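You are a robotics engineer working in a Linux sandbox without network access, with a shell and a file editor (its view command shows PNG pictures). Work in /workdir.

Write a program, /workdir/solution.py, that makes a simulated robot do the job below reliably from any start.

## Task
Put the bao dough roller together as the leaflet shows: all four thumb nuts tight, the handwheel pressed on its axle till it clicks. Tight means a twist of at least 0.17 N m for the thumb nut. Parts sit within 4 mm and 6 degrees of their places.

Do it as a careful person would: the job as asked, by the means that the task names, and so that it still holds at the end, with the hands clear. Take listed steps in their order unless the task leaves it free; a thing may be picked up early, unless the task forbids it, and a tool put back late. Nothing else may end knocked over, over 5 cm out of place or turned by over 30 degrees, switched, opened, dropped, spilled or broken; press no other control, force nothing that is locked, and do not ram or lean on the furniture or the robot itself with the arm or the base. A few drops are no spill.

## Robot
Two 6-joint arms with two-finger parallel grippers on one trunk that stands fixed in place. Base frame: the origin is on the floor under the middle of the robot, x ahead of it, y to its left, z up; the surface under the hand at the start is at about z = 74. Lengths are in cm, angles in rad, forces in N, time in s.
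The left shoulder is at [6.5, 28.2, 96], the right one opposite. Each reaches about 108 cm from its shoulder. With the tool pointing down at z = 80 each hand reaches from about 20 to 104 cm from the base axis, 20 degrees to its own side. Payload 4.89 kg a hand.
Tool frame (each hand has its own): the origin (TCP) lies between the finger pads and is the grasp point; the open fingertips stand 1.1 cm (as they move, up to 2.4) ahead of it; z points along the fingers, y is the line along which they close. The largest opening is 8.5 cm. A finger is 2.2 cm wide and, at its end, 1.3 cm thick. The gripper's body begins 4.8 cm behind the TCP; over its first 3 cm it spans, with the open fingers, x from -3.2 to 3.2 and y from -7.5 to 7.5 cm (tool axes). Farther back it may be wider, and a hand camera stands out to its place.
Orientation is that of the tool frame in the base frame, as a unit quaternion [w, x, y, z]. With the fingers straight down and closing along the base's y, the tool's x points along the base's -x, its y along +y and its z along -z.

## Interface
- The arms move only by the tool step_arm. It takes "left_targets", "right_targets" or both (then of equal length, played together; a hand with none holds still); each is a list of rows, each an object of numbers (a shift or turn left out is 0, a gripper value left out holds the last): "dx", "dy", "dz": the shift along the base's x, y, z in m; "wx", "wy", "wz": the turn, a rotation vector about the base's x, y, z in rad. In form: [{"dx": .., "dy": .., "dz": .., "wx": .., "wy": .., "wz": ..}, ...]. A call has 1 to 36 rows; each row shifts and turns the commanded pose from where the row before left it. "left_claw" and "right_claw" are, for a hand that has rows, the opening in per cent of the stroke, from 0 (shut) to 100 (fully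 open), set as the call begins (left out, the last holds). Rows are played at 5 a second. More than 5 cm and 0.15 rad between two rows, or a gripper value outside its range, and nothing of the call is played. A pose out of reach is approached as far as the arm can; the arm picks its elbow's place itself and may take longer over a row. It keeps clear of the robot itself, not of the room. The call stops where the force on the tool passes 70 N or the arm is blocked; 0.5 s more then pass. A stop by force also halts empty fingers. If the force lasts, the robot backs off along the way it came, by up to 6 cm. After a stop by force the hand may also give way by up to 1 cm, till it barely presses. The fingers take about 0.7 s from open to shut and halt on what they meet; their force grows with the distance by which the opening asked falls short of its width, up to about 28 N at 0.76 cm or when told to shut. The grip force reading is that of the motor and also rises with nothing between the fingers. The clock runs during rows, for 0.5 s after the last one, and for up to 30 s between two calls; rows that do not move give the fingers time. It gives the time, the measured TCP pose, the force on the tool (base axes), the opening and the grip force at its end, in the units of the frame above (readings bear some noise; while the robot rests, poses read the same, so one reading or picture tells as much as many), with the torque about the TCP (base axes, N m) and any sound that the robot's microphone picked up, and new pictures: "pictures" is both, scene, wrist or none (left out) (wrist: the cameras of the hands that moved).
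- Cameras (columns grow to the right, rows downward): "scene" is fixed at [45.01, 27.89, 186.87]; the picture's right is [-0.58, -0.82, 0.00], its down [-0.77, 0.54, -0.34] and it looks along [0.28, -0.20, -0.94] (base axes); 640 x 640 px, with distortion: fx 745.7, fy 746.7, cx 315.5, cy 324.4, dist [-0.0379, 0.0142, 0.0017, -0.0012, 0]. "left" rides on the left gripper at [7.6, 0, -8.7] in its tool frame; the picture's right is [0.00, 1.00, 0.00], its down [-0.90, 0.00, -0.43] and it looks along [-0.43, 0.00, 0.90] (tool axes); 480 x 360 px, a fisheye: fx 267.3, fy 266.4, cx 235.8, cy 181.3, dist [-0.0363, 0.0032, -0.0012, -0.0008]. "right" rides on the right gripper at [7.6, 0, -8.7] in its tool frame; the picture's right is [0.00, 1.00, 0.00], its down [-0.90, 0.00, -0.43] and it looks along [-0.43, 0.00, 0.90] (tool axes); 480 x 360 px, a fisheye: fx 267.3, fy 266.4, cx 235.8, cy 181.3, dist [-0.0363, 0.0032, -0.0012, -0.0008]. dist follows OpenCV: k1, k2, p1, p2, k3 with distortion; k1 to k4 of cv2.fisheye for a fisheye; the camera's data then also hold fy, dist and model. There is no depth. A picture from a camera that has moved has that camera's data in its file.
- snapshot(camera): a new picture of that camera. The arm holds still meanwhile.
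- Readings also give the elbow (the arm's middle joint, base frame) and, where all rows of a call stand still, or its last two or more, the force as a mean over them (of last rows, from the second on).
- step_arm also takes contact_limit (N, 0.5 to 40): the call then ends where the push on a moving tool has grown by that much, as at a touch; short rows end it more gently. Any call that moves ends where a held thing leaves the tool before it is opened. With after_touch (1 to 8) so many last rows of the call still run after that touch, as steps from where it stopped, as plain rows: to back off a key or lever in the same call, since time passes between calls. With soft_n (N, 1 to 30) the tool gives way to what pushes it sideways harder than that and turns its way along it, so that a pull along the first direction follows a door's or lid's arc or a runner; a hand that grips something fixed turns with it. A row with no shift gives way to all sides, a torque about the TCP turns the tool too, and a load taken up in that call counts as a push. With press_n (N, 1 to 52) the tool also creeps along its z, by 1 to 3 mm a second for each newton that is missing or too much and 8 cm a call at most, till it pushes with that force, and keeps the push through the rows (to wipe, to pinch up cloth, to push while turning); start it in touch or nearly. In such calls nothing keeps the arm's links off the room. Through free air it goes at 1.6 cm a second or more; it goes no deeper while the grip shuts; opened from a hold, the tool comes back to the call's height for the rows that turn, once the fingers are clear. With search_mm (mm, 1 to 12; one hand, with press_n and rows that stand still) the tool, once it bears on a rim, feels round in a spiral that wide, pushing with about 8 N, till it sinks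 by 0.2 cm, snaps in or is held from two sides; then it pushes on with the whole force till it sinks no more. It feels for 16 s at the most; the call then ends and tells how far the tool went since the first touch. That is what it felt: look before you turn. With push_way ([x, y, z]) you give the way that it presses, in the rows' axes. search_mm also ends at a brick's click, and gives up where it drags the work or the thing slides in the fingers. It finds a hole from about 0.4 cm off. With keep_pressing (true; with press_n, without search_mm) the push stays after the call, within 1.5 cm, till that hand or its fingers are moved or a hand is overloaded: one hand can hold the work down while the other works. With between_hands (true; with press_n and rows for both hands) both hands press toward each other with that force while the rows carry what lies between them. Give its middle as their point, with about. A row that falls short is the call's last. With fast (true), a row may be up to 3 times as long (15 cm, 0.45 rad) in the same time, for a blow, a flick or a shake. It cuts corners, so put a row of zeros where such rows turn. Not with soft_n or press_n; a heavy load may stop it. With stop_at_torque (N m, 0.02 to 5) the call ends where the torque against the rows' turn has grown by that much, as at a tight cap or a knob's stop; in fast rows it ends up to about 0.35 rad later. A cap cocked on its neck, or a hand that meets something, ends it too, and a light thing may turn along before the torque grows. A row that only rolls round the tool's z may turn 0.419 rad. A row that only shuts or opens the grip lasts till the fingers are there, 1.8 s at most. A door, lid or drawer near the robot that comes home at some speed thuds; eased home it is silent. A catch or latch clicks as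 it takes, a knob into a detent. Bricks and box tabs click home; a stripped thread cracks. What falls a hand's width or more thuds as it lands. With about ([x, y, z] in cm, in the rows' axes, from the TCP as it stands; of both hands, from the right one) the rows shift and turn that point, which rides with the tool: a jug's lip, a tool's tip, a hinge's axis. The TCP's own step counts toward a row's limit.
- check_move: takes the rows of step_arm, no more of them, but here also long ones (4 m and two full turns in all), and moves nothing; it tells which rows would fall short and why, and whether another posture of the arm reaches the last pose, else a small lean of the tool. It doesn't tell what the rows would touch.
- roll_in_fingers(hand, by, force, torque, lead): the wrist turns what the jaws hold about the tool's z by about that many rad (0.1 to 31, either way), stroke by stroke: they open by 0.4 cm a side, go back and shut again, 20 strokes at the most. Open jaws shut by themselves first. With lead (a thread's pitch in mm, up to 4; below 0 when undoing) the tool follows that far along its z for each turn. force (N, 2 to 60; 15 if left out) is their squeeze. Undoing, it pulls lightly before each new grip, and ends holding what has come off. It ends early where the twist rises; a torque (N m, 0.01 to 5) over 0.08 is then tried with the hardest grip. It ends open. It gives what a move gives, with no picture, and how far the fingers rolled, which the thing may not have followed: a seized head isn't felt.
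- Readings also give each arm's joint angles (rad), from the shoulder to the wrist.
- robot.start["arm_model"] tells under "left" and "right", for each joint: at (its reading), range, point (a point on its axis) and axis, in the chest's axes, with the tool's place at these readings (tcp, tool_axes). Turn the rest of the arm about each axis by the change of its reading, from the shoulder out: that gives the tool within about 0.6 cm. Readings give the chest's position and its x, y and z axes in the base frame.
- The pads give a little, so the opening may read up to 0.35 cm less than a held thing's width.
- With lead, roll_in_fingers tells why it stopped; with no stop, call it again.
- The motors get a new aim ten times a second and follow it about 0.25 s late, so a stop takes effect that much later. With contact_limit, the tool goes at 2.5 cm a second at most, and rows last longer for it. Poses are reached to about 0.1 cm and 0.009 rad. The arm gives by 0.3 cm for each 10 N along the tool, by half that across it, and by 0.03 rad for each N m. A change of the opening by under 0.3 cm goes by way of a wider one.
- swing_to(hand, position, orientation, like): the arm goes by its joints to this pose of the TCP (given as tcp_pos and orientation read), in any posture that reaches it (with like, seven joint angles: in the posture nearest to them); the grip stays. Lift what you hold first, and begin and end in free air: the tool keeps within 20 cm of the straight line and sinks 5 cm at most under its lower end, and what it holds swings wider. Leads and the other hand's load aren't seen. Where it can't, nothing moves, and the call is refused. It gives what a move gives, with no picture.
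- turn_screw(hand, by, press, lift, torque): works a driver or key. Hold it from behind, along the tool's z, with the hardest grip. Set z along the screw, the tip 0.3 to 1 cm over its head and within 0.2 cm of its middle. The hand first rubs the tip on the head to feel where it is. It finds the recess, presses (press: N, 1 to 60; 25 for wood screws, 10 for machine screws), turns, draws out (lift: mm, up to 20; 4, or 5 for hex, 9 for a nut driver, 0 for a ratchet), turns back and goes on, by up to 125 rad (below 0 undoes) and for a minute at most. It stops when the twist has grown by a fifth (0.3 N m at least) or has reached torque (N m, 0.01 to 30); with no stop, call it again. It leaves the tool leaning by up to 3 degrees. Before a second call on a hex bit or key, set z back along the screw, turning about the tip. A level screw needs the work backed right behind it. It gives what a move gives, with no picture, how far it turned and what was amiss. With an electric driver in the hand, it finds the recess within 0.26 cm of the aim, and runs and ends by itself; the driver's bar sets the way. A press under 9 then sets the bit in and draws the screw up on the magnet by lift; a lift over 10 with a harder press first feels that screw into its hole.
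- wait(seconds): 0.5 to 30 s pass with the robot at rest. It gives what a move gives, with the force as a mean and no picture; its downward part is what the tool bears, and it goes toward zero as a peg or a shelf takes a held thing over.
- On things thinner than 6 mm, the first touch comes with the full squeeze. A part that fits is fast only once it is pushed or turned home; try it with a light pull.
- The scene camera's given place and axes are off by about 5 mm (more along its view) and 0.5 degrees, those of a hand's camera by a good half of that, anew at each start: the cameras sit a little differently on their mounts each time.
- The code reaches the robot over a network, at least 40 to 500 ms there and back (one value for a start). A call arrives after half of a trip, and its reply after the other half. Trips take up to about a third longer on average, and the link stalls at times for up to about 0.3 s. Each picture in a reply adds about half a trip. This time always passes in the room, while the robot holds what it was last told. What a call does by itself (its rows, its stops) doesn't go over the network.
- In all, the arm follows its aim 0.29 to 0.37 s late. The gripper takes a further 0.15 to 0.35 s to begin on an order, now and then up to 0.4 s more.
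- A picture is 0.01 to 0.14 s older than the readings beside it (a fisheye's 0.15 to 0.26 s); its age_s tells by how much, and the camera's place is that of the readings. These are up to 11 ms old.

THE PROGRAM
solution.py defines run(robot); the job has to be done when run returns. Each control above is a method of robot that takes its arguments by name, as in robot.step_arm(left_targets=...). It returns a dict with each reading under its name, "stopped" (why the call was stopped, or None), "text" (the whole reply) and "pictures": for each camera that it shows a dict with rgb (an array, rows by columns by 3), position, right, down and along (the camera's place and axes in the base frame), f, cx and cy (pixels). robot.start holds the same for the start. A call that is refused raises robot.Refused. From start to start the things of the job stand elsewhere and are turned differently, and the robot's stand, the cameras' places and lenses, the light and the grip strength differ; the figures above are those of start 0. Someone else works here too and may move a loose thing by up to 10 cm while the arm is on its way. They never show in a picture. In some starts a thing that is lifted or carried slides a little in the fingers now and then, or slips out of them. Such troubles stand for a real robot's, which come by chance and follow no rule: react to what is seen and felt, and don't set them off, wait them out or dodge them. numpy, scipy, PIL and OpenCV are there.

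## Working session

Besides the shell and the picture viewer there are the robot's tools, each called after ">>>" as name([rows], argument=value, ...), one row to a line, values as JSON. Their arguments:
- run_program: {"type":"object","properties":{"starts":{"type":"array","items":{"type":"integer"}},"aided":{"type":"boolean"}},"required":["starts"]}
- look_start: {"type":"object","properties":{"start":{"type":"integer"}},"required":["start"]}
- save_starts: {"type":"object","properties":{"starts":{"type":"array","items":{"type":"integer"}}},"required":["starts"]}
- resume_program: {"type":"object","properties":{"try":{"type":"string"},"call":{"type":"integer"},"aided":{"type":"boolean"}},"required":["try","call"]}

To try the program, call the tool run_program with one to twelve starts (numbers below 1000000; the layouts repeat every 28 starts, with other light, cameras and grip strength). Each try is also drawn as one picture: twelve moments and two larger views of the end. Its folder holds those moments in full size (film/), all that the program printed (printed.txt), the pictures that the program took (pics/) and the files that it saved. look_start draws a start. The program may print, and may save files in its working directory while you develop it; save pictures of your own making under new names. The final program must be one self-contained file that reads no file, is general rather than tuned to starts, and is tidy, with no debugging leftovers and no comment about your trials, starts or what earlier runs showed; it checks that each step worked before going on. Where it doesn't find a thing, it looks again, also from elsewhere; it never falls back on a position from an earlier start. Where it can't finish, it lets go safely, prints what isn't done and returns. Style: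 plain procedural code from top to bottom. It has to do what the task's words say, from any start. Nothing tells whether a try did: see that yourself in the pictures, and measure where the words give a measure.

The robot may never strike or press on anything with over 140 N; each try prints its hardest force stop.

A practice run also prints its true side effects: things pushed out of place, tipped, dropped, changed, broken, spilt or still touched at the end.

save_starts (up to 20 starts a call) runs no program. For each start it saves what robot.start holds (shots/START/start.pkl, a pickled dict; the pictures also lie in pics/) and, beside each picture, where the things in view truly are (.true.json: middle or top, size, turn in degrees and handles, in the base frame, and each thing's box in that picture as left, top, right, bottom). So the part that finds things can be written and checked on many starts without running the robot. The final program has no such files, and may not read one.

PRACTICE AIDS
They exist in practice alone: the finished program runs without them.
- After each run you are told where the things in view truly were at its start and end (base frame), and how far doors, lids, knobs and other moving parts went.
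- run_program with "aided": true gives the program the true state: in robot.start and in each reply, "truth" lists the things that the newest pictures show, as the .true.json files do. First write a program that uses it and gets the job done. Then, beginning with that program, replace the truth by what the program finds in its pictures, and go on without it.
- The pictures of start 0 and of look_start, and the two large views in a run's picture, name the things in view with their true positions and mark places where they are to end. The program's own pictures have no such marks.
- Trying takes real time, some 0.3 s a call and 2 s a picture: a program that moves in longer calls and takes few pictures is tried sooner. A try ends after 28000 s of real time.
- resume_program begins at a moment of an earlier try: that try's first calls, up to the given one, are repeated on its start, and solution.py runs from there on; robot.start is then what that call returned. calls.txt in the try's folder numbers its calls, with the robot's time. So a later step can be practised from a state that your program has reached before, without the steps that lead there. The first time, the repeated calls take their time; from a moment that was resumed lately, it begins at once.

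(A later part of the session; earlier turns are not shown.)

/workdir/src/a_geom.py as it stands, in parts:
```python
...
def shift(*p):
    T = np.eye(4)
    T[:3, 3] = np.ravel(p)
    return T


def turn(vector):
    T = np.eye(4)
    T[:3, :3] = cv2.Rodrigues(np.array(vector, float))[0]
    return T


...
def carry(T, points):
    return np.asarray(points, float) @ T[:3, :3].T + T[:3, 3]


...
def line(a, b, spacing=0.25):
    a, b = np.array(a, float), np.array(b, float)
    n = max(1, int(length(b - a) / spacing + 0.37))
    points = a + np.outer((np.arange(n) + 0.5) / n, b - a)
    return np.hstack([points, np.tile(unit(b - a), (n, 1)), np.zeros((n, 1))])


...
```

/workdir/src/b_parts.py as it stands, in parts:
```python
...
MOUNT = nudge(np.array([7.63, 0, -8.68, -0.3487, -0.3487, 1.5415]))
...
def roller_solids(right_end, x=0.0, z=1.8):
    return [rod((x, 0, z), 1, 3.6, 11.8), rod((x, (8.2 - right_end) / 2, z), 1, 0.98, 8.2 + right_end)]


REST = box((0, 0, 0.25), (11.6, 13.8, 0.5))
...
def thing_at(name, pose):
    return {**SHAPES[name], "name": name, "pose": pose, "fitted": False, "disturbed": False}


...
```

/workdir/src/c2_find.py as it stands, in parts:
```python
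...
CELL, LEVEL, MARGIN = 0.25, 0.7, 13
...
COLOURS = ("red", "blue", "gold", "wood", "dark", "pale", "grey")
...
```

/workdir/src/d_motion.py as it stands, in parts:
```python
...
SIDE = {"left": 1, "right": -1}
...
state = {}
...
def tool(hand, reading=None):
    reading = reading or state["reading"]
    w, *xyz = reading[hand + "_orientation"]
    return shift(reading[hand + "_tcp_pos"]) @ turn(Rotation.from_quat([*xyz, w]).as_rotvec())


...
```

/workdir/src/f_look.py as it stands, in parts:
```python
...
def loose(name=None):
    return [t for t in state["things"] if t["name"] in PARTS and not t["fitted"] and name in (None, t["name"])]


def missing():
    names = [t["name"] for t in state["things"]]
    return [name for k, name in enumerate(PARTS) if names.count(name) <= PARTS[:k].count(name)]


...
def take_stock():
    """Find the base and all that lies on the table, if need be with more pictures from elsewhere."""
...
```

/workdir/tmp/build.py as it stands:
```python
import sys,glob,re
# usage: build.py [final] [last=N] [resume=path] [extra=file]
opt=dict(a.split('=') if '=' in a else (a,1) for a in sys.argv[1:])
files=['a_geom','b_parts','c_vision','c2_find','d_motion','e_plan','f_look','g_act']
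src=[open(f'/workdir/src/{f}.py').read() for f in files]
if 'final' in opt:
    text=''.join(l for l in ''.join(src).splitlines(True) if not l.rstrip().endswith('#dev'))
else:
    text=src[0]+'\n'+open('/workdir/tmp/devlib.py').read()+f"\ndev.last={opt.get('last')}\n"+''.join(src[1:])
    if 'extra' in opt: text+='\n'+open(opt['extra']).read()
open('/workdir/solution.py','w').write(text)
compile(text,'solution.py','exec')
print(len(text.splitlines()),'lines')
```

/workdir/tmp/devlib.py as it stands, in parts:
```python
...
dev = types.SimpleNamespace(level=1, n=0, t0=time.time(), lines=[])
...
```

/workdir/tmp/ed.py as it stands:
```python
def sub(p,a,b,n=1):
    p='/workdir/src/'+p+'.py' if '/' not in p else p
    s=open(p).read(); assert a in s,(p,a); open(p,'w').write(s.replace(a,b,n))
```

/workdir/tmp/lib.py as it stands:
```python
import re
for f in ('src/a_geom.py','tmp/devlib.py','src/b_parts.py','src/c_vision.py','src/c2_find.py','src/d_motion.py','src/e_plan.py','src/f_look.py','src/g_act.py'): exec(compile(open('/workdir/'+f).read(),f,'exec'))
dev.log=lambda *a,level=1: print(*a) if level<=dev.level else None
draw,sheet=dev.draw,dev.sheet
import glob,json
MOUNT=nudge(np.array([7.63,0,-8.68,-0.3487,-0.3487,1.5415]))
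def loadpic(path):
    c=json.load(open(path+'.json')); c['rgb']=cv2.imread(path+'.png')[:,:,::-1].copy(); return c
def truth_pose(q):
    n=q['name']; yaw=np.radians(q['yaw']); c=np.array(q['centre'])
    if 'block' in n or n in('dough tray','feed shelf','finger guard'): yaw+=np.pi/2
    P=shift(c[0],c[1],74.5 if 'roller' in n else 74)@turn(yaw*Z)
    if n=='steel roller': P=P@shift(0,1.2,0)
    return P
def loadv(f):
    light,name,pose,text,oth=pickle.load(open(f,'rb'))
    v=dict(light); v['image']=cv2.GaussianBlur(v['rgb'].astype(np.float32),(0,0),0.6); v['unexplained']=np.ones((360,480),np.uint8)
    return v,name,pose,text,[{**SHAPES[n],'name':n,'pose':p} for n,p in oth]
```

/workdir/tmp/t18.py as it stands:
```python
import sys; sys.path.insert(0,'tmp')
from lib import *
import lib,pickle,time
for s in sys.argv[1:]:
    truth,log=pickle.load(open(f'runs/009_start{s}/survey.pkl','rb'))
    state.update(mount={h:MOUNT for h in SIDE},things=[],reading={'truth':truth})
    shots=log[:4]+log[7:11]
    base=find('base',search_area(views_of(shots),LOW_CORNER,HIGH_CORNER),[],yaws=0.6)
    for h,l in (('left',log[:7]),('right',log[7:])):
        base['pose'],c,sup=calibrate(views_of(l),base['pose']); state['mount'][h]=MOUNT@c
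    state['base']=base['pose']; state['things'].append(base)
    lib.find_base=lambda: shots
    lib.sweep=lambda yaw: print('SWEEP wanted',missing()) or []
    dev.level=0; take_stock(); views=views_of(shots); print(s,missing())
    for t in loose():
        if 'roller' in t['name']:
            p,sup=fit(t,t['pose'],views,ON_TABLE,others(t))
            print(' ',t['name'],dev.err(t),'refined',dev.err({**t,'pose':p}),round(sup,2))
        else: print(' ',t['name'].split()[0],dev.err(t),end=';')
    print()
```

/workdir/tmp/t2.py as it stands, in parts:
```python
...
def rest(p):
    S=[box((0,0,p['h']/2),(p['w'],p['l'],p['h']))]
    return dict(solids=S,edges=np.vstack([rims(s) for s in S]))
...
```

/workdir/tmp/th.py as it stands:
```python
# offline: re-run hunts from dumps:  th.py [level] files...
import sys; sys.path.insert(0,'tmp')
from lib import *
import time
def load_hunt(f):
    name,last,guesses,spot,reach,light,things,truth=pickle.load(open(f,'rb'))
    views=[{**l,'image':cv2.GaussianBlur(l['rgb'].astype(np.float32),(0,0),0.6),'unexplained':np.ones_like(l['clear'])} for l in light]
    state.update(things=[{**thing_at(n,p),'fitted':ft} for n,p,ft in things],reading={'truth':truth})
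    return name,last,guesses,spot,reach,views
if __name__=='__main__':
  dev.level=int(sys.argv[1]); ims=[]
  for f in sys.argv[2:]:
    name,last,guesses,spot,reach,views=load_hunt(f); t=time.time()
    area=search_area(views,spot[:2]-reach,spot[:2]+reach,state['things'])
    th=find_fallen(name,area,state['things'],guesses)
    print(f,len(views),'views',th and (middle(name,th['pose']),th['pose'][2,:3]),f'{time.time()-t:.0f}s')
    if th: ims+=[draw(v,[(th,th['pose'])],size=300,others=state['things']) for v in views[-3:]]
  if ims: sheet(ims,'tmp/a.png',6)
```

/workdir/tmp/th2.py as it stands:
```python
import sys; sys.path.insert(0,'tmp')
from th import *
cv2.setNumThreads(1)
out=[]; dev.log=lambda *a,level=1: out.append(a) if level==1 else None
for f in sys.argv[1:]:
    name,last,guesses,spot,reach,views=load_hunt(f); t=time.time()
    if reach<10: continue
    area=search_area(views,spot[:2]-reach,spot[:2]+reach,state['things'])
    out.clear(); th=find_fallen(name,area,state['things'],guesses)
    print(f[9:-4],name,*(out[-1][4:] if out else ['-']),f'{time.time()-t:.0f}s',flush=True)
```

```bash
cd /workdir/tmp; cat > e2.py <<'EOF'
from ed import sub
sub('b_parts','''[REST] + roller_solids(8.2, -3.3, 2.3) + roller_solids(10.6, 3.3, 2.3))''','''[REST] + roller_solids(8.2, -3.3, 2.3) + roller_solids(8.2, 3.3, 2.3))''')
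sub('c2_find','''("handwheel", "steel roller", "full rest")''','''("handwheel", "steel roller")''')
sub('c2_find','''def candidates(shape''','''def share_of(colour, area, points):
    """How much these points of the area are of this colour."""
    rows, columns, levels = ((points - area["corner"]) / [CELL, CELL, LEVEL]).round().astype(int).T
    return area["maps"][levels, rows, columns, 8 + COLOURS.index(colour)].mean() / 250


def candidates(shape''')
sub('f_look','''        things.append(thing_at("rest", rest["pose"]))
        for name, x in (("wooden roller", -3.3), ("steel roller", 3.3)):
            things.append(thing_at(name, rest["pose"] @ shift(x, 0, 0.5)))
''','''        wooden_top = line((-3.3, -5, 4.1), (-3.3, 5, 4.1))[:, :3]
        dev.log("wood", [share_of("wood", area, carry(rest["pose"] @ turn(a * Z), wooden_top)) for a in (0, np.pi)])  #dev
        pose = max((rest["pose"] @ turn(yaw * Z) for yaw in (0, np.pi)),
                   key=lambda pose: share_of("wood", area, carry(pose, wooden_top)))
        things += [thing_at("rest", pose), thing_at("wooden roller", pose @ shift(-3.3, 0, 0.5)),
                   thing_at("steel roller", pose @ shift(3.3, 0, 0.5))]
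''')
EOF
python3 e2.py; cd ..; sed -i 's/dev.level=0; take_stock()/dev.level=1; _l=dev.log; dev.log=lambda *a,level=1: print(*a) if a[0]=="wood" else None; take_stock()/' tmp/t18.py
(python3 tmp/t18.py 3 7 13 > tmp/o1.txt &  python3 tmp/t18.py 19 22 27 > tmp/o2.txt; wait); cat tmp/o1.txt tmp/o2.txt | cut -c1-200
```

```text
wood [np.float64(0.948), np.float64(0.0)]
3 []
  wooden roller err [ 0.15 -0.1  -0.  ] tilt 90 refined err [-0.03 -0.06 -0.  ] tilt 90 0.52
  steel roller err [ 0.1  -0.09  0.  ] tilt 90 refined err [ 0.07 -0.07  0.  ] tilt 90 0.68
  finger err [0.1  0.03 0.  ] tilt 0;  feed err [0.02 0.07 0.  ] tilt 0;  dough err [ 0.01 -0.04 -0.  ] tilt 0;  handwheel err [ 0.17 -0.05 -0.  ] tilt 0;  brass err [-0.02 -0.    0.  ] tilt 0;  white
wood [np.float64(0.9653999999999999), np.float64(0.0)]
7 []
  wooden roller err [ 0.08  0.01 -0.  ] tilt 90 refined err [ 0.08  0.02 -0.  ] tilt 90 0.58
  steel roller err [0.03 0.01 0.  ] tilt 90 refined err [-0.04 -0.07  0.  ] tilt 90 0.57
  finger err [-0.03 -0.08  0.  ] tilt 0;  feed err [ 0.01 -0.    0.  ] tilt 0;  dough err [ 0.03 -0.01 -0.  ] tilt 0;  handwheel err [ 0.02 -0.02 -0.  ] tilt 0;  brass err [-0.03  0.02  0.  ] tilt 0; 
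wood [np.float64(0.9206), np.float64(0.0)]
13 []
  wooden roller err [ 0.09 -0.07 -0.  ] tilt 90 refined err [ 0.06 -0.02 -0.  ] tilt 90 0.76
  steel roller err [ 0.03 -0.01  0.  ] tilt 90 refined err [0.03 0.12 0.  ] tilt 90 0.62
  finger err [-0.05 -0.04  0.  ] tilt 0;  feed err [ 0.03 -0.05 -0.  ] tilt 0;  dough err [ 0.07  0.04 -0.  ] tilt 0;  handwheel err [-0.03 -0.05  0.  ] tilt 0;  brass err [ 0.04 -0.03  0.  ] tilt 0; 
wood [np.float64(0.9309), np.float64(0.0)]
19 []
  wooden roller err [ 0.04 -0.03 -0.  ] tilt 90 refined err [-0.12  0.16 -0.  ] tilt 90 0.51
  steel roller err [-0.02 -0.   -0.  ] tilt 90 refined err [-0.02 -0.02 -0.  ] tilt 90 0.71
  finger err [ 0.09 -0.05  0.  ] tilt 0;  feed err [0.11 0.01 0.  ] tilt 0;  dough err [-0.03 -0.07 -0.  ] tilt 0;  handwheel err [ 0.09 -0.06  0.  ] tilt 0;  brass err [0.1  0.03 0.  ] tilt 0;  white
wood [np.float64(0.7055), np.float64(0.0)]
22 []
  wooden roller err [0.12 0.09 0.  ] tilt 90 refined err [-0.05  0.16  0.  ] tilt 90 0.53
  steel roller err [ 0.06  0.1  -0.  ] tilt 90 refined err [ 0.05  0.09 -0.  ] tilt 90 0.67
  finger err [ 0.08 -0.06  0.  ] tilt 0;  feed err [ 0.06 -0.07 -0.  ] tilt 0;  dough err [-0.    0.06 -0.  ] tilt 0;  handwheel err [-0.    0.02  0.  ] tilt 0;  brass err [ 0.03 -0.01  0.  ] tilt 0; 
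wood [np.float64(0.9056000000000001), np.float64(0.0)]
27 []
  wooden roller err [ 0.06  0.06 -0.  ] tilt 90 refined err [-0.05  0.03 -0.  ] tilt 90 0.48
  steel roller err [0.08 0.06 0.  ] tilt 90 refined err [0.07 0.07 0.  ] tilt 90 0.64
  finger err [ 0.08 -0.04  0.  ] tilt 0;  feed err [0.07 0.05 0.  ] tilt 0;  dough err [-0.06  0.04 -0.  ] tilt 0;  handwheel err [ 0.01 -0.14  0.  ] tilt 0;  brass err [-0.    0.04  0.  ] tilt 0;  wh
```

```bash
cd /workdir
cat > tmp/x_survey.py <<'EOF'
_order = order
dev.shots = []
def order(control, **a):
    r = _order(control, **a)
    for h in SIDE:
        if h in (r.get("pictures") or {}):
            dev.shots.append((h, r))
    return r
def run(robot):
    state.update(robot=robot, reading=robot.start, aim={}, mount={}, things=[], load=None, clicked=False)
    for hand in SIDE:
        state["aim"][hand] = tool(hand)
        state["mount"][hand] = MOUNT
    try:
        take_stock()
    except Trouble as t:
        dev.log("TROUBLE", t)
    pickle.dump((robot.start["truth"], dev.shots), open("survey.pkl", "wb"))
    state["reading"] = {**state["reading"], "truth": robot.start["truth"]}
    dev.log("MISSING", missing(), len(dev.shots))
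    for t in loose():
        dev.log("FINAL", t["name"], dev.err(t))
EOF
python3 tmp/build.py extra=tmp/x_survey.py
```

```text
1649 lines
```

>>> run_program(starts=[12,30,32,34,36,38,39,42], aided=true)

```text
start 12: the program ran to its end; ended at 65 s after 17 calls; force stops 0; side effects: none; picture: runs/029_start12/film.png
truly, at the start (base frame, cm): brass block middle [92.7, 20.9, 75.3], turned 83.0 degrees; brass block middle [63.6, 14.1, 75.3], turned 82.0 degrees; white block middle [65.9, 29.3, 76.0], turned -98.0 degrees; white block middle [62.0, 36.8, 76.0], turned -74.0 degrees; black block middle [72.7, 22.1, 75.2], turned -103.0 degrees; black block middle [91.3, 14.8, 75.2], turned 52.0 degrees; wooden roller middle [63.7, -17.6, 76.3], turned -3.0 degrees; steel roller middle [70.3, -19.2, 76.3], turned -3.0 degrees; finger guard middle [80.6, -26.5, 75.0], turned -78.0 degrees; feed shelf middle [87.6, 34.3, 75.0], turned 21.0 degrees; dough tray middle [93.0, 2.0, 75.1], turned 87.0 degrees; thumb nut middle [83.7, 16.6, 74.7], turned -75.0 degrees; thumb nut middle [75.0, 14.4, 74.7], turned 65.0 degrees; thumb nut middle [87.5, -14.7, 74.7], turned -166.0 degrees; thumb nut middle [89.3, -30.4, 74.7], turned -105.0 degrees; handwheel middle [96.4, -24.9, 76.1], turned -20.0 degrees
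truly, at the end (base frame, cm): brass block middle [92.7, 20.9, 75.3], turned 83.0 degrees; brass block middle [63.6, 14.1, 75.3], turned 82.0 degrees; white block middle [65.9, 29.3, 76.0], turned -98.0 degrees; white block middle [62.0, 36.8, 76.0], turned -74.0 degrees; black block middle [72.7, 22.1, 75.2], turned -103.0 degrees; black block middle [91.3, 14.8, 75.2], turned 52.0 degrees; wooden roller middle [63.7, -17.6, 76.3], turned -3.0 degrees; steel roller middle [70.3, -19.2, 76.3], turned -3.0 degrees; finger guard middle [80.6, -26.5, 75.0], turned -78.0 degrees; feed shelf middle [87.6, 34.3, 75.0], turned 21.0 degrees; dough tray middle [93.0, 2.0, 75.1], turned 87.0 degrees; thumb nut middle [83.7, 16.6, 74.7], turned -75.0 degrees; thumb nut middle [75.0, 14.4, 74.7], turned 65.0 degrees; thumb nut middle [87.5, -14.7, 74.7], turned -166.0 degrees; thumb nut middle [89.3, -30.4, 74.7], turned -105.0 degrees; handwheel middle [96.4, -24.9, 76.1], turned -20.0 degrees

start 30: the program ran to its end; ended at 65 s after 17 calls; force stops 0; side effects: none; picture: runs/029_start30/film.png
truly, at the start (base frame, cm): brass block middle [70.3, 22.9, 75.3], turned 36.0 degrees; brass block middle [66.3, 38.7, 75.3], turned -41.0 degrees; white block middle [59.1, -0.8, 76.0], turned -7.0 degrees; white block middle [80.6, 33.6, 76.0], turned -86.0 degrees; black block middle [65.6, 13.3, 75.2], turned -69.0 degrees; black block middle [89.9, 19.3, 75.2], turned -93.0 degrees; wooden roller middle [64.5, -16.2, 76.3], turned -20.0 degrees; steel roller middle [70.3, -19.6, 76.3], turned -20.0 degrees; finger guard middle [82.2, -18.9, 75.0], turned 84.0 degrees; feed shelf middle [92.6, 37.5, 75.0], turned -76.0 degrees; dough tray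 middle [93.8, 9.3, 75.1], turned 167.0 degrees; thumb nut middle [81.9, 22.4, 74.7], turned -173.0 degrees; thumb nut middle [92.0, 23.3, 74.7], turned -164.0 degrees; thumb nut middle [90.2, -0.5, 74.7], turned 95.0 degrees; thumb nut middle [96.2, -18.0, 74.7], turned -157.0 degrees; handwheel middle [95.2, -11.3, 76.1], turned -166.0 degrees
truly, at the end (base frame, cm): brass block middle [70.3, 22.9, 75.3], turned 36.0 degrees; brass block middle [66.3, 38.7, 75.3], turned -41.0 degrees; white block middle [59.1, -0.8, 76.0], turned -7.0 degrees; white block middle [80.6, 33.6, 76.0], turned -86.0 degrees; black block middle [65.6, 13.3, 75.2], turned -69.0 degrees; black block middle [89.9, 19.3, 75.2], turned -93.0 degrees; wooden roller middle [64.5, -16.2, 76.3], turned -20.0 degrees; steel roller middle [70.3, -19.6, 76.3], turned -20.0 degrees; finger guard middle [82.2, -18.9, 75.0], turned 84.0 degrees; feed shelf middle [92.6, 37.5, 75.0], turned -76.0 degrees; dough tray middle [93.8, 9.3, 75.1], turned 167.0 degrees; thumb nut middle [81.9, 22.4, 74.7], turned -173.0 degrees; thumb nut middle [92.0, 23.3, 74.7], turned -164.0 degrees; thumb nut middle [90.2, -0.5, 74.7], turned 95.0 degrees; thumb nut middle [96.2, -18.0, 74.7], turned -157.0 degrees; handwheel middle [95.2, -11.3, 76.1], turned -166.0 degrees

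start 32: the program ran to its end; ended at 62 s after 17 calls; force stops 0; side effects: none; picture: runs/029_start32/film.png
truly, at the start (base frame, cm): brass block middle [63.9, 35.8, 75.3], turned -6.0 degrees; brass block middle [84.0, 28.7, 75.3], turned -68.0 degrees; white block middle [90.9, 42.9, 76.0], turned -22.0 degrees; white block middle [58.9, 6.8, 76.0], turned 3.0 degrees; black block middle [61.3, 50.0, 75.2], turned 106.0 degrees; black block middle [63.6, 29.1, 75.2], turned -105.0 degrees; wooden roller middle [60.8, -10.8, 76.3], turned -5.0 degrees; steel roller middle [67.2, -12.6, 76.3], turned -5.0 degrees; finger guard middle [81.8, -28.3, 75.0], turned -96.0 degrees; feed shelf middle [76.9, 44.7, 75.0], turned -16.0 degrees; dough tray middle [94.9, 20.8, 75.1], turned -54.0 degrees; thumb nut middle [93.5, -0.8, 74.7], turned -133.0 degrees; thumb nut middle [91.6, 34.6, 74.7], turned 4.0 degrees; thumb nut middle [86.0, -9.5, 74.7], turned 40.0 degrees; thumb nut middle [89.9, 6.7, 74.7], turned 72.0 degrees; handwheel middle [79.4, -6.4, 76.1], turned 72.0 degrees
truly, at the end (base frame, cm): brass block middle [63.9, 35.8, 75.3], turned -6.0 degrees; brass block middle [84.0, 28.7, 75.3], turned -68.0 degrees; white block middle [90.9, 42.9, 76.0], turned -22.0 degrees; white block middle [58.9, 6.8, 76.0], turned 3.0 degrees; black block middle [63.6, 29.1, 75.2], turned -105.0 degrees; wooden roller middle [60.8, -10.8, 76.3], turned -5.0 degrees; steel roller middle [67.2, -12.6, 76.3], turned -5.0 degrees; finger guard middle [81.8, -28.3, 75.0], turned -96.0 degrees; feed shelf middle [76.9, 44.7, 75.0], turned -16.0 degrees; dough tray middle [94.9, 20.8, 75.1], turned -54.0 degrees; thumb nut middle [93.5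, -0.8, 74.7], turned -133.0 degrees; thumb nut middle [91.6, 34.6, 74.7], turned 4.0 degrees; thumb nut middle [86.0, -9.5, 74.7], turned 40.0 degrees; thumb nut middle [89.9, 6.7, 74.7], turned 72.0 degrees; handwheel middle [79.4, -6.4, 76.1], turned 72.0 degrees; wooden cradle middle [64.2, -11.1, 74.6], turned -95.0 degrees

start 34: the program ran to its end; ended at 62 s after 17 calls; force stops 0; side effects: none; picture: runs/029_start34/film.png
truly, at the start (base frame, cm): brass block middle [95.0, 17.6, 75.3], turned -66.0 degrees; brass block middle [63.7, 29.3, 75.3], turned 87.0 degrees; white block middle [82.5, 31.7, 76.0], turned -18.0 degrees; white block middle [73.6, 13.4, 76.0], turned -19.0 degrees; black block middle [69.1, 23.5, 75.2], turned 103.0 degrees; black block middle [80.7, 8.6, 75.2], turned 107.0 degrees; wooden roller middle [60.4, -32.3, 76.3], turned -2.0 degrees; steel roller middle [67.0, -33.7, 76.3], turned -2.0 degrees; finger guard middle [77.4, -30.5, 75.0], turned -86.0 degrees; feed shelf middle [98.7, 28.7, 75.0], turned 89.0 degrees; dough tray middle [94.2, 3.7, 75.1], turned -96.0 degrees; thumb nut middle [86.4, 19.1, 74.7], turned -15.0 degrees; thumb nut middle [92.9, -24.9, 74.7], turned 99.0 degrees; thumb nut middle [92.7, -11.7, 74.7], turned -151.0 degrees; thumb nut middle [84.5, -36.3, 74.7], turned 99.0 degrees; handwheel middle [89.6, -44.3, 76.1], turned -79.0 degrees
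truly, at the end (base frame, cm): brass block middle [95.0, 17.6, 75.3], turned -66.0 degrees; brass block middle [63.7, 29.3, 75.3], turned 87.0 degrees; white block middle [82.5, 31.7, 76.0], turned -18.0 degrees; white block middle [73.6, 13.4, 76.0], turned -19.0 degrees; black block middle [69.1, 23.5, 75.2], turned 103.0 degrees; black block middle [80.7, 8.6, 75.2], turned 107.0 degrees; wooden roller middle [60.4, -32.3, 76.3], turned -2.0 degrees; steel roller middle [67.0, -33.7, 76.3], turned -2.0 degrees; finger guard middle [77.4, -30.5, 75.0], turned -86.0 degrees; feed shelf middle [98.7, 28.7, 75.0], turned 89.0 degrees; dough tray middle [94.2, 3.7, 75.1], turned -96.0 degrees; thumb nut middle [86.4, 19.1, 74.7], turned -15.0 degrees; thumb nut middle [92.9, -24.9, 74.7], turned 99.0 degrees; thumb nut middle [92.7, -11.7, 74.7], turned -151.0 degrees; thumb nut middle [84.5, -36.3, 74.7], turned 99.0 degrees; handwheel middle [89.6, -44.3, 76.1], turned -79.0 degrees

start 36: the program ran to its end; ended at 65 s after 17 calls; force stops 0; side effects: none; picture: runs/029_start36/film.png
truly, at the start (base frame, cm): brass block middle [93.7, 3.9, 75.3], turned 82.0 degrees; brass block middle [75.4, 26.1, 75.3], turned -74.0 degrees; white block middle [61.5, 18.8, 76.0], turned -81.0 degrees; white block middle [59.0, 26.2, 76.0], turned 13.0 degrees; black block middle [70.4, 33.8, 75.2], turned 7.0 degrees; black block middle [84.0, 25.4, 75.2], turned 103.0 degrees; wooden roller middle [63.8, -18.5, 76.3], turned 7.0 degrees; steel roller middle [70.5, -18.9, 76.3], turned 7.0 degrees; finger guard middle [80.0, -21.1, 75.0], turned -96.0 degrees; feed shelf middle [84.2, 36.5, 75.0], turned -127.0 degrees; dough tray middle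 [94.4, 13.6, 75.1], turned 116.0 degrees; thumb nut middle [77.8, -7.2, 74.7], turned -83.0 degrees; thumb nut middle [69.1, 19.7, 74.7], turned 152.0 degrees; thumb nut middle [73.6, -6.1, 74.7], turned 91.0 degrees; thumb nut middle [88.1, -21.4, 74.7], turned 167.0 degrees; handwheel middle [92.9, -36.1, 76.1], turned -147.0 degrees
truly, at the end (base frame, cm): brass block middle [93.7, 3.9, 75.3], turned 82.0 degrees; brass block middle [75.4, 26.1, 75.3], turned -74.0 degrees; white block middle [61.5, 18.8, 76.0], turned -81.0 degrees; white block middle [59.0, 26.2, 76.0], turned 13.0 degrees; black block middle [70.4, 33.8, 75.2], turned 7.0 degrees; black block middle [84.0, 25.4, 75.2], turned 103.0 degrees; wooden roller middle [63.8, -18.5, 76.3], turned 7.0 degrees; steel roller middle [70.5, -18.9, 76.3], turned 7.0 degrees; finger guard middle [80.0, -21.1, 75.0], turned -96.0 degrees; feed shelf middle [84.2, 36.5, 75.0], turned -127.0 degrees; dough tray middle [94.4, 13.6, 75.1], turned 116.0 degrees; thumb nut middle [77.8, -7.2, 74.7], turned -83.0 degrees; thumb nut middle [69.1, 19.7, 74.7], turned 152.0 degrees; thumb nut middle [73.6, -6.1, 74.7], turned 91.0 degrees; thumb nut middle [88.1, -21.4, 74.7], turned 167.0 degrees; handwheel middle [92.9, -36.1, 76.1], turned -147.0 degrees

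start 38: the program ran to its end; ended at 65 s after 17 calls; force stops 0; side effects: none; picture: runs/029_start38/film.png
truly, at the start (base frame, cm): brass block middle [91.9, -3.4, 75.3], turned -78.0 degrees; brass block middle [71.4, 27.3, 75.3], turned -111.0 degrees; white block middle [79.1, 12.2, 76.0], turned -106.0 degrees; white block middle [60.1, 28.3, 76.0], turned 72.0 degrees; black block middle [62.1, 18.7, 75.2], turned -148.0 degrees; black block middle [70.1, 14.2, 75.2], turned -149.0 degrees; wooden roller middle [60.4, -25.8, 76.3], turned -10.0 degrees; steel roller middle [66.7, -28.1, 76.3], turned -10.0 degrees; finger guard middle [88.2, -36.7, 75.0], turned -101.0 degrees; feed shelf middle [84.0, 24.6, 75.0], turned -173.0 degrees; dough tray middle [93.9, 12.3, 75.1], turned -47.0 degrees; thumb nut middle [90.8, -9.6, 74.7], turned 127.0 degrees; thumb nut middle [60.3, -10.8, 74.7], turned -167.0 degrees; thumb nut middle [84.9, -24.5, 74.7], turned 55.0 degrees; thumb nut middle [85.9, -17.6, 74.7], turned -94.0 degrees; handwheel middle [94.5, -23.8, 76.1], turned 0.0 degrees
truly, at the end (base frame, cm): brass block middle [91.9, -3.4, 75.3], turned -78.0 degrees; brass block middle [71.4, 27.3, 75.3], turned -111.0 degrees; white block middle [79.1, 12.2, 76.0], turned -106.0 degrees; white block middle [60.1, 28.3, 76.0], turned 72.0 degrees; black block middle [62.1, 18.7, 75.2], turned -148.0 degrees; black block middle [70.1, 14.2, 75.2], turned -149.0 degrees; wooden roller middle [60.4, -25.8, 76.3], turned -10.0 degrees; steel roller middle [66.7, -28.1, 76.3], turned -10.0 degrees; finger guard middle [88.2, -36.7, 75.0], turned -101.0 degrees; feed shelf middle [84.0, 24.6, 75.0], turned -173.0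 degrees; dough tray middle [93.9, 12.3, 75.1], turned -47.0 degrees; thumb nut middle [90.8, -9.6, 74.7], turned 127.0 degrees; thumb nut middle [60.3, -10.8, 74.7], turned -167.0 degrees; thumb nut middle [84.9, -24.5, 74.7], turned 55.0 degrees; thumb nut middle [85.9, -17.6, 74.7], turned -94.0 degrees; handwheel middle [94.5, -23.8, 76.1], turned 0.0 degrees

start 39: the program ran to its end; ended at 64 s after 17 calls; force stops 0; side effects: none; picture: runs/029_start39/film.png
truly, at the start (base frame, cm): brass block middle [75.4, 35.4, 75.3], turned -118.0 degrees; brass block middle [75.6, 22.1, 75.3], turned 10.0 degrees; white block middle [62.6, 20.8, 76.0], turned -41.0 degrees; white block middle [96.8, 30.5, 76.0], turned -171.0 degrees; black block middle [62.1, 32.6, 75.2], turned 73.0 degrees; black block middle [58.9, 8.1, 75.2], turned 29.0 degrees; wooden roller middle [63.6, -26.7, 76.3], turned -11.0 degrees; steel roller middle [69.9, -29.2, 76.3], turned -11.0 degrees; finger guard middle [84.5, -22.2, 75.0], turned 95.0 degrees; feed shelf middle [85.7, 33.3, 75.0], turned -99.0 degrees; dough tray middle [94.4, 12.8, 75.1], turned 123.0 degrees; thumb nut middle [76.3, -13.6, 74.7], turned 148.0 degrees; thumb nut middle [83.3, 18.0, 74.7], turned -176.0 degrees; thumb nut middle [104.4, -23.8, 74.7], turned 9.0 degrees; thumb nut middle [97.6, -21.5, 74.7], turned 113.0 degrees; handwheel middle [93.4, -29.1, 76.1], turned 180.0 degrees
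truly, at the end (base frame, cm): brass block middle [75.4, 35.4, 75.3], turned -118.0 degrees; brass block middle [75.6, 22.1, 75.3], turned 10.0 degrees; white block middle [62.6, 20.8, 76.0], turned -41.0 degrees; white block middle [96.8, 30.5, 76.0], turned -171.0 degrees; black block middle [62.1, 32.6, 75.2], turned 73.0 degrees; black block middle [58.9, 8.1, 75.2], turned 29.0 degrees; wooden roller middle [63.6, -26.7, 76.3], turned -11.0 degrees; steel roller middle [69.9, -29.2, 76.3], turned -11.0 degrees; finger guard middle [84.5, -22.2, 75.0], turned 95.0 degrees; feed shelf middle [85.7, 33.3, 75.0], turned -99.0 degrees; dough tray middle [94.4, 12.8, 75.1], turned 123.0 degrees; thumb nut middle [76.3, -13.6, 74.7], turned 148.0 degrees; thumb nut middle [83.3, 18.0, 74.7], turned -176.0 degrees; thumb nut middle [104.4, -23.8, 74.7], turned 9.0 degrees; thumb nut middle [97.6, -21.5, 74.7], turned 113.0 degrees; handwheel middle [93.4, -29.1, 76.1], turned 180.0 degrees

start 42: the program ran to its end; ended at 69 s after 17 calls; force stops 0; side effects: none; picture: runs/029_start42/film.png
truly, at the start (base frame, cm): brass block middle [65.6, -14.4, 75.3], turned -53.0 degrees; brass block middle [66.3, 23.9, 75.3], turned -84.0 degrees; white block middle [73.1, 14.2, 76.0], turned -33.0 degrees; white block middle [93.9, 3.2, 76.0], turned 60.0 degrees; black block middle [64.5, 41.6, 75.2], turned 111.0 degrees; black block middle [94.7, 34.8, 75.2], turned -100.0 degrees; wooden roller middle [63.5, -28.0, 76.3], turned 7.0 degrees; steel roller middle [70.2, -28.3, 76.3], turned 7.0 degrees; finger guard middle [79.5, -21.4, 75.0], turned -84.0 degrees; feed shelf middle [81.5, 41.1, 75.0], turned -169.0 degrees; dough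 tray middle [83.3, 25.6, 75.1], turned 77.0 degrees; thumb nut middle [96.6, 8.9, 74.7], turned 151.0 degrees; thumb nut middle [92.9, -14.0, 74.7], turned 49.0 degrees; thumb nut middle [90.7, -21.8, 74.7], turned -135.0 degrees; thumb nut middle [71.9, -13.9, 74.7], turned -34.0 degrees; handwheel middle [92.7, -35.2, 76.1], turned 84.0 degrees
truly, at the end (base frame, cm): brass block middle [65.6, -14.4, 75.3], turned -53.0 degrees; brass block middle [66.3, 23.9, 75.3], turned -84.0 degrees; white block middle [73.1, 14.2, 76.0], turned -33.0 degrees; white block middle [93.9, 3.2, 76.0], turned 60.0 degrees; black block middle [64.5, 41.6, 75.2], turned 111.0 degrees; black block middle [94.7, 34.8, 75.2], turned -100.0 degrees; wooden roller middle [63.5, -28.0, 76.3], turned 7.0 degrees; steel roller middle [70.2, -28.3, 76.3], turned 7.0 degrees; finger guard middle [79.5, -21.4, 75.0], turned -84.0 degrees; feed shelf middle [81.5, 41.1, 75.0], turned -169.0 degrees; dough tray middle [83.3, 25.6, 75.1], turned 77.0 degrees; thumb nut middle [96.6, 8.9, 74.7], turned 151.0 degrees; thumb nut middle [92.9, -14.0, 74.7], turned 49.0 degrees; thumb nut middle [90.7, -21.8, 74.7], turned -135.0 degrees; thumb nut middle [71.9, -13.9, 74.7], turned -34.0 degrees; handwheel middle [92.7, -35.2, 76.1], turned 84.0 degrees
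```

```bash
cd /workdir; cat > tmp/surv.py <<'EOF'
import sys,re,glob,numpy as np
for d in sys.argv[1:]:
    L=open(d+'/log.txt').read().splitlines()
    errs=[(np.linalg.norm([float(x) for x in re.search(r'err \[(.*?)\]',l).group(1).split()]),l.split('FINAL ')[1].split(' err')[0]) for l in L if 'FINAL' in l and 'err' in l]
    print(d,[l.split('] ',1)[1] for l in L if 'MISSING' in l or 'TROUBLE' in l or 'stands' in l], [re.sub('np.float64','',l.split('wood ')[1])[:40] for l in L if '] wood' in l], [round(float(l.split()[-1]),2) for l in L if 'calibrated' in l], [(round(e,2),n) for e,n in sorted(errs)[-2:]])
EOF
python3 tmp/surv.py runs/029_start*; du -sh runs; df -h /workdir | tail -1
```

```text
runs/029_start12 ['stands True True', 'MISSING [] 14'] ['[(0.9823999999999999), (0.0)]'] [0.8, 0.81] [(np.float64(0.18), 'wooden roller'), (np.float64(0.2), 'steel roller')]
runs/029_start30 ['stands True True', 'MISSING [] 14'] ['[(0.9422), (0.0)]'] [0.85, 0.84] [(np.float64(0.09), 'handwheel'), (np.float64(0.1), 'thumb nut')]
runs/029_start32 ['stands True True', 'MISSING [] 14'] ['[(0.7612000000000001), (0.0)]'] [0.83, 0.81] [(np.float64(0.11), 'dough tray'), (np.float64(0.12), 'white block')]
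runs/029_start34 ['stands True True', 'MISSING [] 14'] ['[(0.7544), (0.0)]'] [0.82, 0.77] [(np.float64(0.19), 'steel roller'), (np.float64(0.22), 'wooden roller')]
runs/029_start36 ['stands True True', 'MISSING [] 14'] ['[(0.9707), (0.0)]'] [0.85, 0.82] [(np.float64(0.09), 'wooden roller'), (np.float64(0.1), 'black block')]
runs/029_start38 ['stands True True', 'MISSING [] 14'] ['[(0.9083), (0.0)]'] [0.8, 0.79] [(np.float64(0.08), 'brass block'), (np.float64(0.09), 'white block')]
runs/029_start39 ['stands True True', 'MISSING [] 14'] ['[(0.9458), (0.0)]'] [0.86, 0.83] [(np.float64(0.1), 'wooden roller'), (np.float64(0.1), 'thumb nut')]
runs/029_start42 ['stands True True', 'MISSING [] 14'] ['[(0.9522999999999999), (0.0)]'] [0.83, 0.81] [(np.float64(0.12), 'steel roller'), (np.float64(0.18), 'wooden roller')]
1.4G	runs
/dev/vda        252G  2.9G   79G   4% /
```

```bash
cd /workdir; ls runs/028_*/h*.pkl | wc -l; ls runs/028_*/h*.pkl runs/027_*/h*.pkl 2>/dev/null | tr '\n' ' '; (OMP_NUM_THREADS=1 python3 tmp/th2.py runs/028_start{2,4,6}/h*.pkl > tmp/o1.txt 2>&1 & OMP_NUM_THREADS=1 python3 tmp/th2.py runs/028_start{8,10,11,12}/h*.pkl > tmp/o2.txt 2>&1; wait); echo; cat tmp/o1.txt tmp/o2.txt
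```

```text
116
runs/027_start1/h0094.pkl runs/027_start1/h0097.pkl runs/027_start1/h0119.pkl runs/027_start1/h0122.pkl runs/027_start1/h0139.pkl runs/027_start1/h0142.pkl runs/027_start1/h0158.pkl runs/027_start1/h0161.pkl runs/027_start1/h0382.pkl runs/027_start1/h0385.pkl runs/027_start1/h0408.pkl runs/027_start1/h0411.pkl runs/027_start1/h0540.pkl runs/027_start1/h0543.pkl runs/027_start1/h0565.pkl runs/027_start1/h0568.pkl runs/027_start1/h0590.pkl runs/027_start1/h0593.pkl runs/027_start1/h0615.pkl runs/027_start1/h0618.pkl runs/027_start1/h0640.pkl runs/027_start1/h0643.pkl runs/027_start1/h0665.pkl runs/027_start1/h0668.pkl runs/027_start20/h0036.pkl runs/027_start20/h0039.pkl runs/028_start10/h0041.pkl runs/028_start10/h0044.pkl runs/028_start10/h0074.pkl runs/028_start10/h0077.pkl runs/028_start10/h0138.pkl runs/028_start10/h0151.pkl runs/028_start10/h0154.pkl runs/028_start10/h0171.pkl runs/028_start10/h0174.pkl runs/028_start10/h0371.pkl runs/028_start10/h0374.pkl runs/028_start10/h0391.pkl runs/028_start10/h0394.pkl runs/028_start10/h0491.pkl runs/028_start10/h0494.pkl runs/028_start10/h0511.pkl runs/028_start10/h0514.pkl runs/028_start10/h0535.pkl runs/028_start10/h0538.pkl runs/028_start10/h0559.pkl runs/028_start10/h0562.pkl runs/028_start10/h0578.pkl runs/028_start10/h0581.pkl runs/028_start11/h0117.pkl runs/028_start11/h0120.pkl runs/028_start12/h0081.pkl runs/028_start12/h0084.pkl runs/028_start12/h0180.pkl runs/028_start12/h0183.pkl runs/028_start12/h0208.pkl runs/028_start12/h0211.pkl runs/028_start12/h0247.pkl runs/028_start12/h0250.pkl runs/028_start12/h0281.pkl runs/028_start12/h0284.pkl runs/028_start12/h0319.pkl runs/028_start12/h0322.pkl runs/028_start12/h0354.pkl runs/028_start12/h0357.pkl runs/028_start2/h0060.pkl runs/028_start2/h0063.pkl runs/028_start2/h0086.pkl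 runs/028_start2/h0089.pkl runs/028_start2/h0143.pkl runs/028_start2/h0146.pkl runs/028_start2/h0159.pkl runs/028_start2/h0162.pkl runs/028_start2/h0196.pkl runs/028_start2/h0199.pkl runs/028_start2/h0223.pkl runs/028_start2/h0226.pkl runs/028_start2/h0239.pkl runs/028_start2/h0242.pkl runs/028_start2/h0276.pkl runs/028_start2/h0279.pkl runs/028_start4/h0041.pkl runs/028_start4/h0044.pkl runs/028_start4/h0141.pkl runs/028_start4/h0144.pkl runs/028_start4/h0219.pkl runs/028_start4/h0222.pkl runs/028_start4/h0235.pkl runs/028_start4/h0238.pkl runs/028_start4/h0254.pkl runs/028_start4/h0257.pkl runs/028_start4/h0300.pkl runs/028_start4/h0303.pkl runs/028_start4/h0319.pkl runs/028_start4/h0322.pkl runs/028_start4/h0354.pkl runs/028_start4/h0357.pkl runs/028_start4/h0385.pkl runs/028_start4/h0388.pkl runs/028_start4/h0404.pkl runs/028_start4/h0407.pkl runs/028_start4/h0501.pkl runs/028_start4/h0504.pkl runs/028_start4/h0520.pkl runs/028_start4/h0523.pkl runs/028_start4/h0576.pkl runs/028_start4/h0579.pkl runs/028_start6/h0057.pkl runs/028_start6/h0060.pkl runs/028_start6/h0105.pkl runs/028_start6/h0108.pkl runs/028_start6/h0124.pkl runs/028_start6/h0127.pkl runs/028_start6/h0183.pkl runs/028_start6/h0186.pkl runs/028_start6/h0202.pkl runs/028_start6/h0205.pkl runs/028_start6/h0221.pkl runs/028_start6/h0224.pkl runs/028_start6/h0268.pkl runs/028_start6/h0271.pkl runs/028_start6/h0316.pkl runs/028_start8/h0069.pkl runs/028_start8/h0082.pkl runs/028_start8/h0085.pkl runs/028_start8/h0099.pkl runs/028_start8/h0102.pkl runs/028_start8/h0125.pkl runs/028_start8/h0129.pkl runs/028_start8/h0143.pkl runs/028_start8/h0146.pkl runs/028_start8/h0167.pkl runs/028_start8/h0170.pkl runs/028_start8/h0194.pkl runs/028_start8/h0197.pkl runs/028_start8/h0221.pkl runs/028_start8/h0234.pkl runs/028_start8/h0237.pkl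 runs/028_start8/h0251.pkl runs/028_start8/h0254.pkl runs/028_start8/h0267.pkl runs/028_start8/h0270.pkl 
start2/h0060 feed shelf [-1.    -0.006  0.021] 0.55 err [ 0.04 -0.06  0.12] tilt 90 28s
start2/h0086 feed shelf [-0.007  0.765 -0.645] 0 err [29.8  -7.55  1.17] tilt 90 14s
start2/h0143 feed shelf [0.035 0.574 0.818] 0.0 err [29.53 -7.62  1.43] tilt 90 15s
start2/h0159 feed shelf [-0.029 -0.771 -0.637] 0 err [29.71 -7.63  1.25] tilt 90 11s
start2/h0196 feed shelf [ 0.008  0.783 -0.622] 0 err [29.74 -7.57  1.24] tilt 90 11s
start2/h0223 feed shelf [0.026 0.566 0.824] 0.0 err [29.58 -7.57  1.36] tilt 90 9s
start2/h0239 feed shelf [-0.375  0.883 -0.283] 0.44 err [33.61  6.63  3.22] tilt 90 12s
start2/h0276 feed shelf [ 0.014 -0.56   0.829] 0.0 err [29.65 -7.59  1.34] tilt 90 13s
start4/h0041 dough tray [ 0.013 -0.029  0.999] 0.72 err [ 0.12  0.08 -0.14] tilt 0 10s
start4/h0141 wooden roller [-0.175 -0.01   0.985] 0.62 err [-0.04  0.04  0.14] tilt 90 3s
start4/h0219 white block [0.705 0.003 0.709] 0.34 err [-8.53 -7.87  3.11] tilt 0 12s
start4/h0235 white block [-0.015 -1.     0.009] 0.68 err [ 0.   -0.01  0.07] tilt 90 9s
start4/h0254 white block [-0.002  0.009  1.   ] 0.74 err [-0.02  0.    0.05] tilt 0 9s
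start4/h0300 steel roller [0.019 0.089 0.996] 0.72 err [0.   0.02 0.07] tilt 95 10s
start4/h0319 steel roller [0.144 0.003 0.99 ] 0.61 err [-0.07 -0.05  0.2 ] tilt 90 7s
start4/h0354 steel roller [-0.006 -0.003  1.   ] 0.72 err [-0.01  0.03  0.09] tilt 90 9s
start4/h0385 black block [-0.012 -1.     0.003] 0.69 err [-0.01  0.03  0.07] tilt 90 16s
start4/h0404 black block [ 0.012 -0.003  1.   ] 0.85 err [0.   0.01 0.06] tilt 0 13s
start4/h0501 thumb nut [-0.016  0.002  1.   ] 0.75 err [0.05 0.01 0.09] tilt 0 6s
start4/h0520 thumb nut [0.034 0.015 0.999] 0.71 err [-0.07  0.04  0.03] tilt 0 6s
start4/h0576 thumb nut [-0.005 -0.019  1.   ] 0.75 err [ 0.07 -0.03  0.01] tilt 0 6s
start6/h0057 dough tray [0.042 0.004 0.999] 0.71 err [-0.01 -0.01 -0.05] tilt 0 21s
start6/h0105 feed shelf [ 0.073 -0.181  0.981] 0.71 err [ 0.02 -0.02  0.03] tilt 12 35s
start6/h0124 feed shelf [ 0.009 -0.004  1.   ] 0.72 err [-0.04  0.   -0.06] tilt 0 31s
start6/h0183 brass block [-0.047  0.539 -0.841] 0.52 err [-0.04  0.13  1.1 ] tilt 90 13s
start6/h0202 brass block [-0.005  1.     0.002] 0.72 err [ 0.06 -0.01  0.06] tilt 90 12s
start6/h0221 brass block [0.004 0.009 1.   ] 0.78 err [0.04 0.04 0.1 ] tilt 0 10s
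start6/h0268 brass block [ 0.006 -0.006  1.   ] 0.78 err [-0.02 -0.03  0.12] tilt 0 12s
start6/h0316 wooden roller [-0.026 -0.326  0.945] 0.16 err [43.81  8.16 75.72] tilt 90 5s
start8/h0069 feed shelf [0.687 0.013 0.727] 0.68 err [-0.07  0.1   0.04] tilt 41 27s
start8/h0082 feed shelf [-0.008  0.543  0.84 ] 0.0 err [39.49 -1.69  1.8 ] tilt 41 14s
start8/h0099 feed shelf [-0.968 -0.004  0.251] 0.0 err [35.06 -9.74  1.26] tilt 41 15s
start8/h0125 feed shelf [-0.012 -0.575  0.818] 0.0 err [ 39.39 -10.62   1.8 ] tilt 41 11s
start8/h0143 feed shelf [-0.967 -0.009  0.254] 0.0 err [ 34.95 -20.08   1.22] tilt 41 12s
start8/h0167 feed shelf [0.91  0.032 0.413] 0 err [ 35.15 -21.07  -0.05] tilt 41 12s
start8/h0194 feed shelf [0.03  0.557 0.83 ] 0.0 err [39.55 -1.73  1.77] tilt 41 10s
start8/h0221 feed shelf [ 0.938 -0.073  0.339] 0.42 err [-13.85 -25.77   0.87] tilt 41 13s
start8/h0234 feed shelf [-0.015  0.553  0.833] 0.0 err [39.45 -1.73  1.87] tilt 41 11s
start8/h0251 feed shelf [0.964 0.069 0.258] 0.0 err [ 35.06 -10.34   1.16] tilt 41 17s
start8/h0267 feed shelf [-0.014 -0.576  0.818] 0.0 err [39.4  -1.7   1.94] tilt 41 16s
start10/h0041 dough tray [-0.008  0.022  1.   ] 0.78 err [ 0.05  0.07 -0.12] tilt 0 19s
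start10/h0074 dough tray [0.021 0.01  1.   ] 0.74 err [ 0.09  0.05 -0.07] tilt 0 19s
start10/h0138 brass block [-0.032  0.414 -0.909] 0.35 err [-12.89  12.41   4.47] tilt 90 15s
start10/h0151 brass block [0.001 1.    0.01 ] 0.75 err [ 0.02 -0.03  0.01] tilt 90 12s
start10/h0171 brass block [-0.002  0.002  1.   ] 0.77 err [0.04 0.05 0.07] tilt 0 13s
start10/h0371 thumb nut [ 0.019 -0.888 -0.459] 0.61 err [0.34 0.04 0.12] tilt 90 7s
start10/h0391 thumb nut [-0.043  0.262  0.964] 0.78 err [ 0.13 -0.19  0.11] tilt 0 5s
start10/h0491 thumb nut [-0.003 -0.1    0.995] 0.75 err [ 0.11 -0.07 -0.11] tilt 170 7s
start10/h0511 thumb nut [-0.866 -0.499 -0.017] 0.61 err [0.02 0.06 0.14] tilt 90 5s
start10/h0535 thumb nut [-0.     1.     0.004] 0.67 err [ 0.1  -0.07  0.04] tilt 90 6s
start10/h0559 thumb nut [ 0.009 -0.957 -0.289] 0.59 err [ 0.11 -0.19  0.28] tilt 90 6s
start10/h0578 thumb nut [ 0.006 -0.012  1.   ] 0.74 err [-0.02  0.02  0.04] tilt 0 6s
start11/h0117 wooden roller [0.021 0.001 1.   ] 0.58 err [0.06 0.06 0.09] tilt 90 5s
start12/h0081 dough tray [ 0.001 -0.029 -1.   ] 0.68 err [ 0.17  0.18 -0.31] tilt 0 16s
start12/h0180 dough tray [0.068 0.002 0.998] 0.63 err [ 0.06  0.02 -0.23] tilt 0 17s
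start12/h0208 dough tray [ 0.409 -0.011  0.913] 0.69 err [-0.02 -0.08  0.11] tilt 24 16s
start12/h0247 dough tray [0.014 0.    1.   ] 0.72 err [ 0.05  0.03 -0.03] tilt 0 15s
start12/h0281 dough tray [-0.005 -0.016  1.   ] 0.59 err [ 0.11  0.09 -0.05] tilt 0 14s
start12/h0319 dough tray [-0.004 -0.002 -1.   ] 0.68 err [ 0.02  0.18 -0.18] tilt 0 15s
start12/h0354 dough tray [0.015 0.012 1.   ] 0.68 err [ 0.04  0.06 -0.06] tilt 0 12s
```

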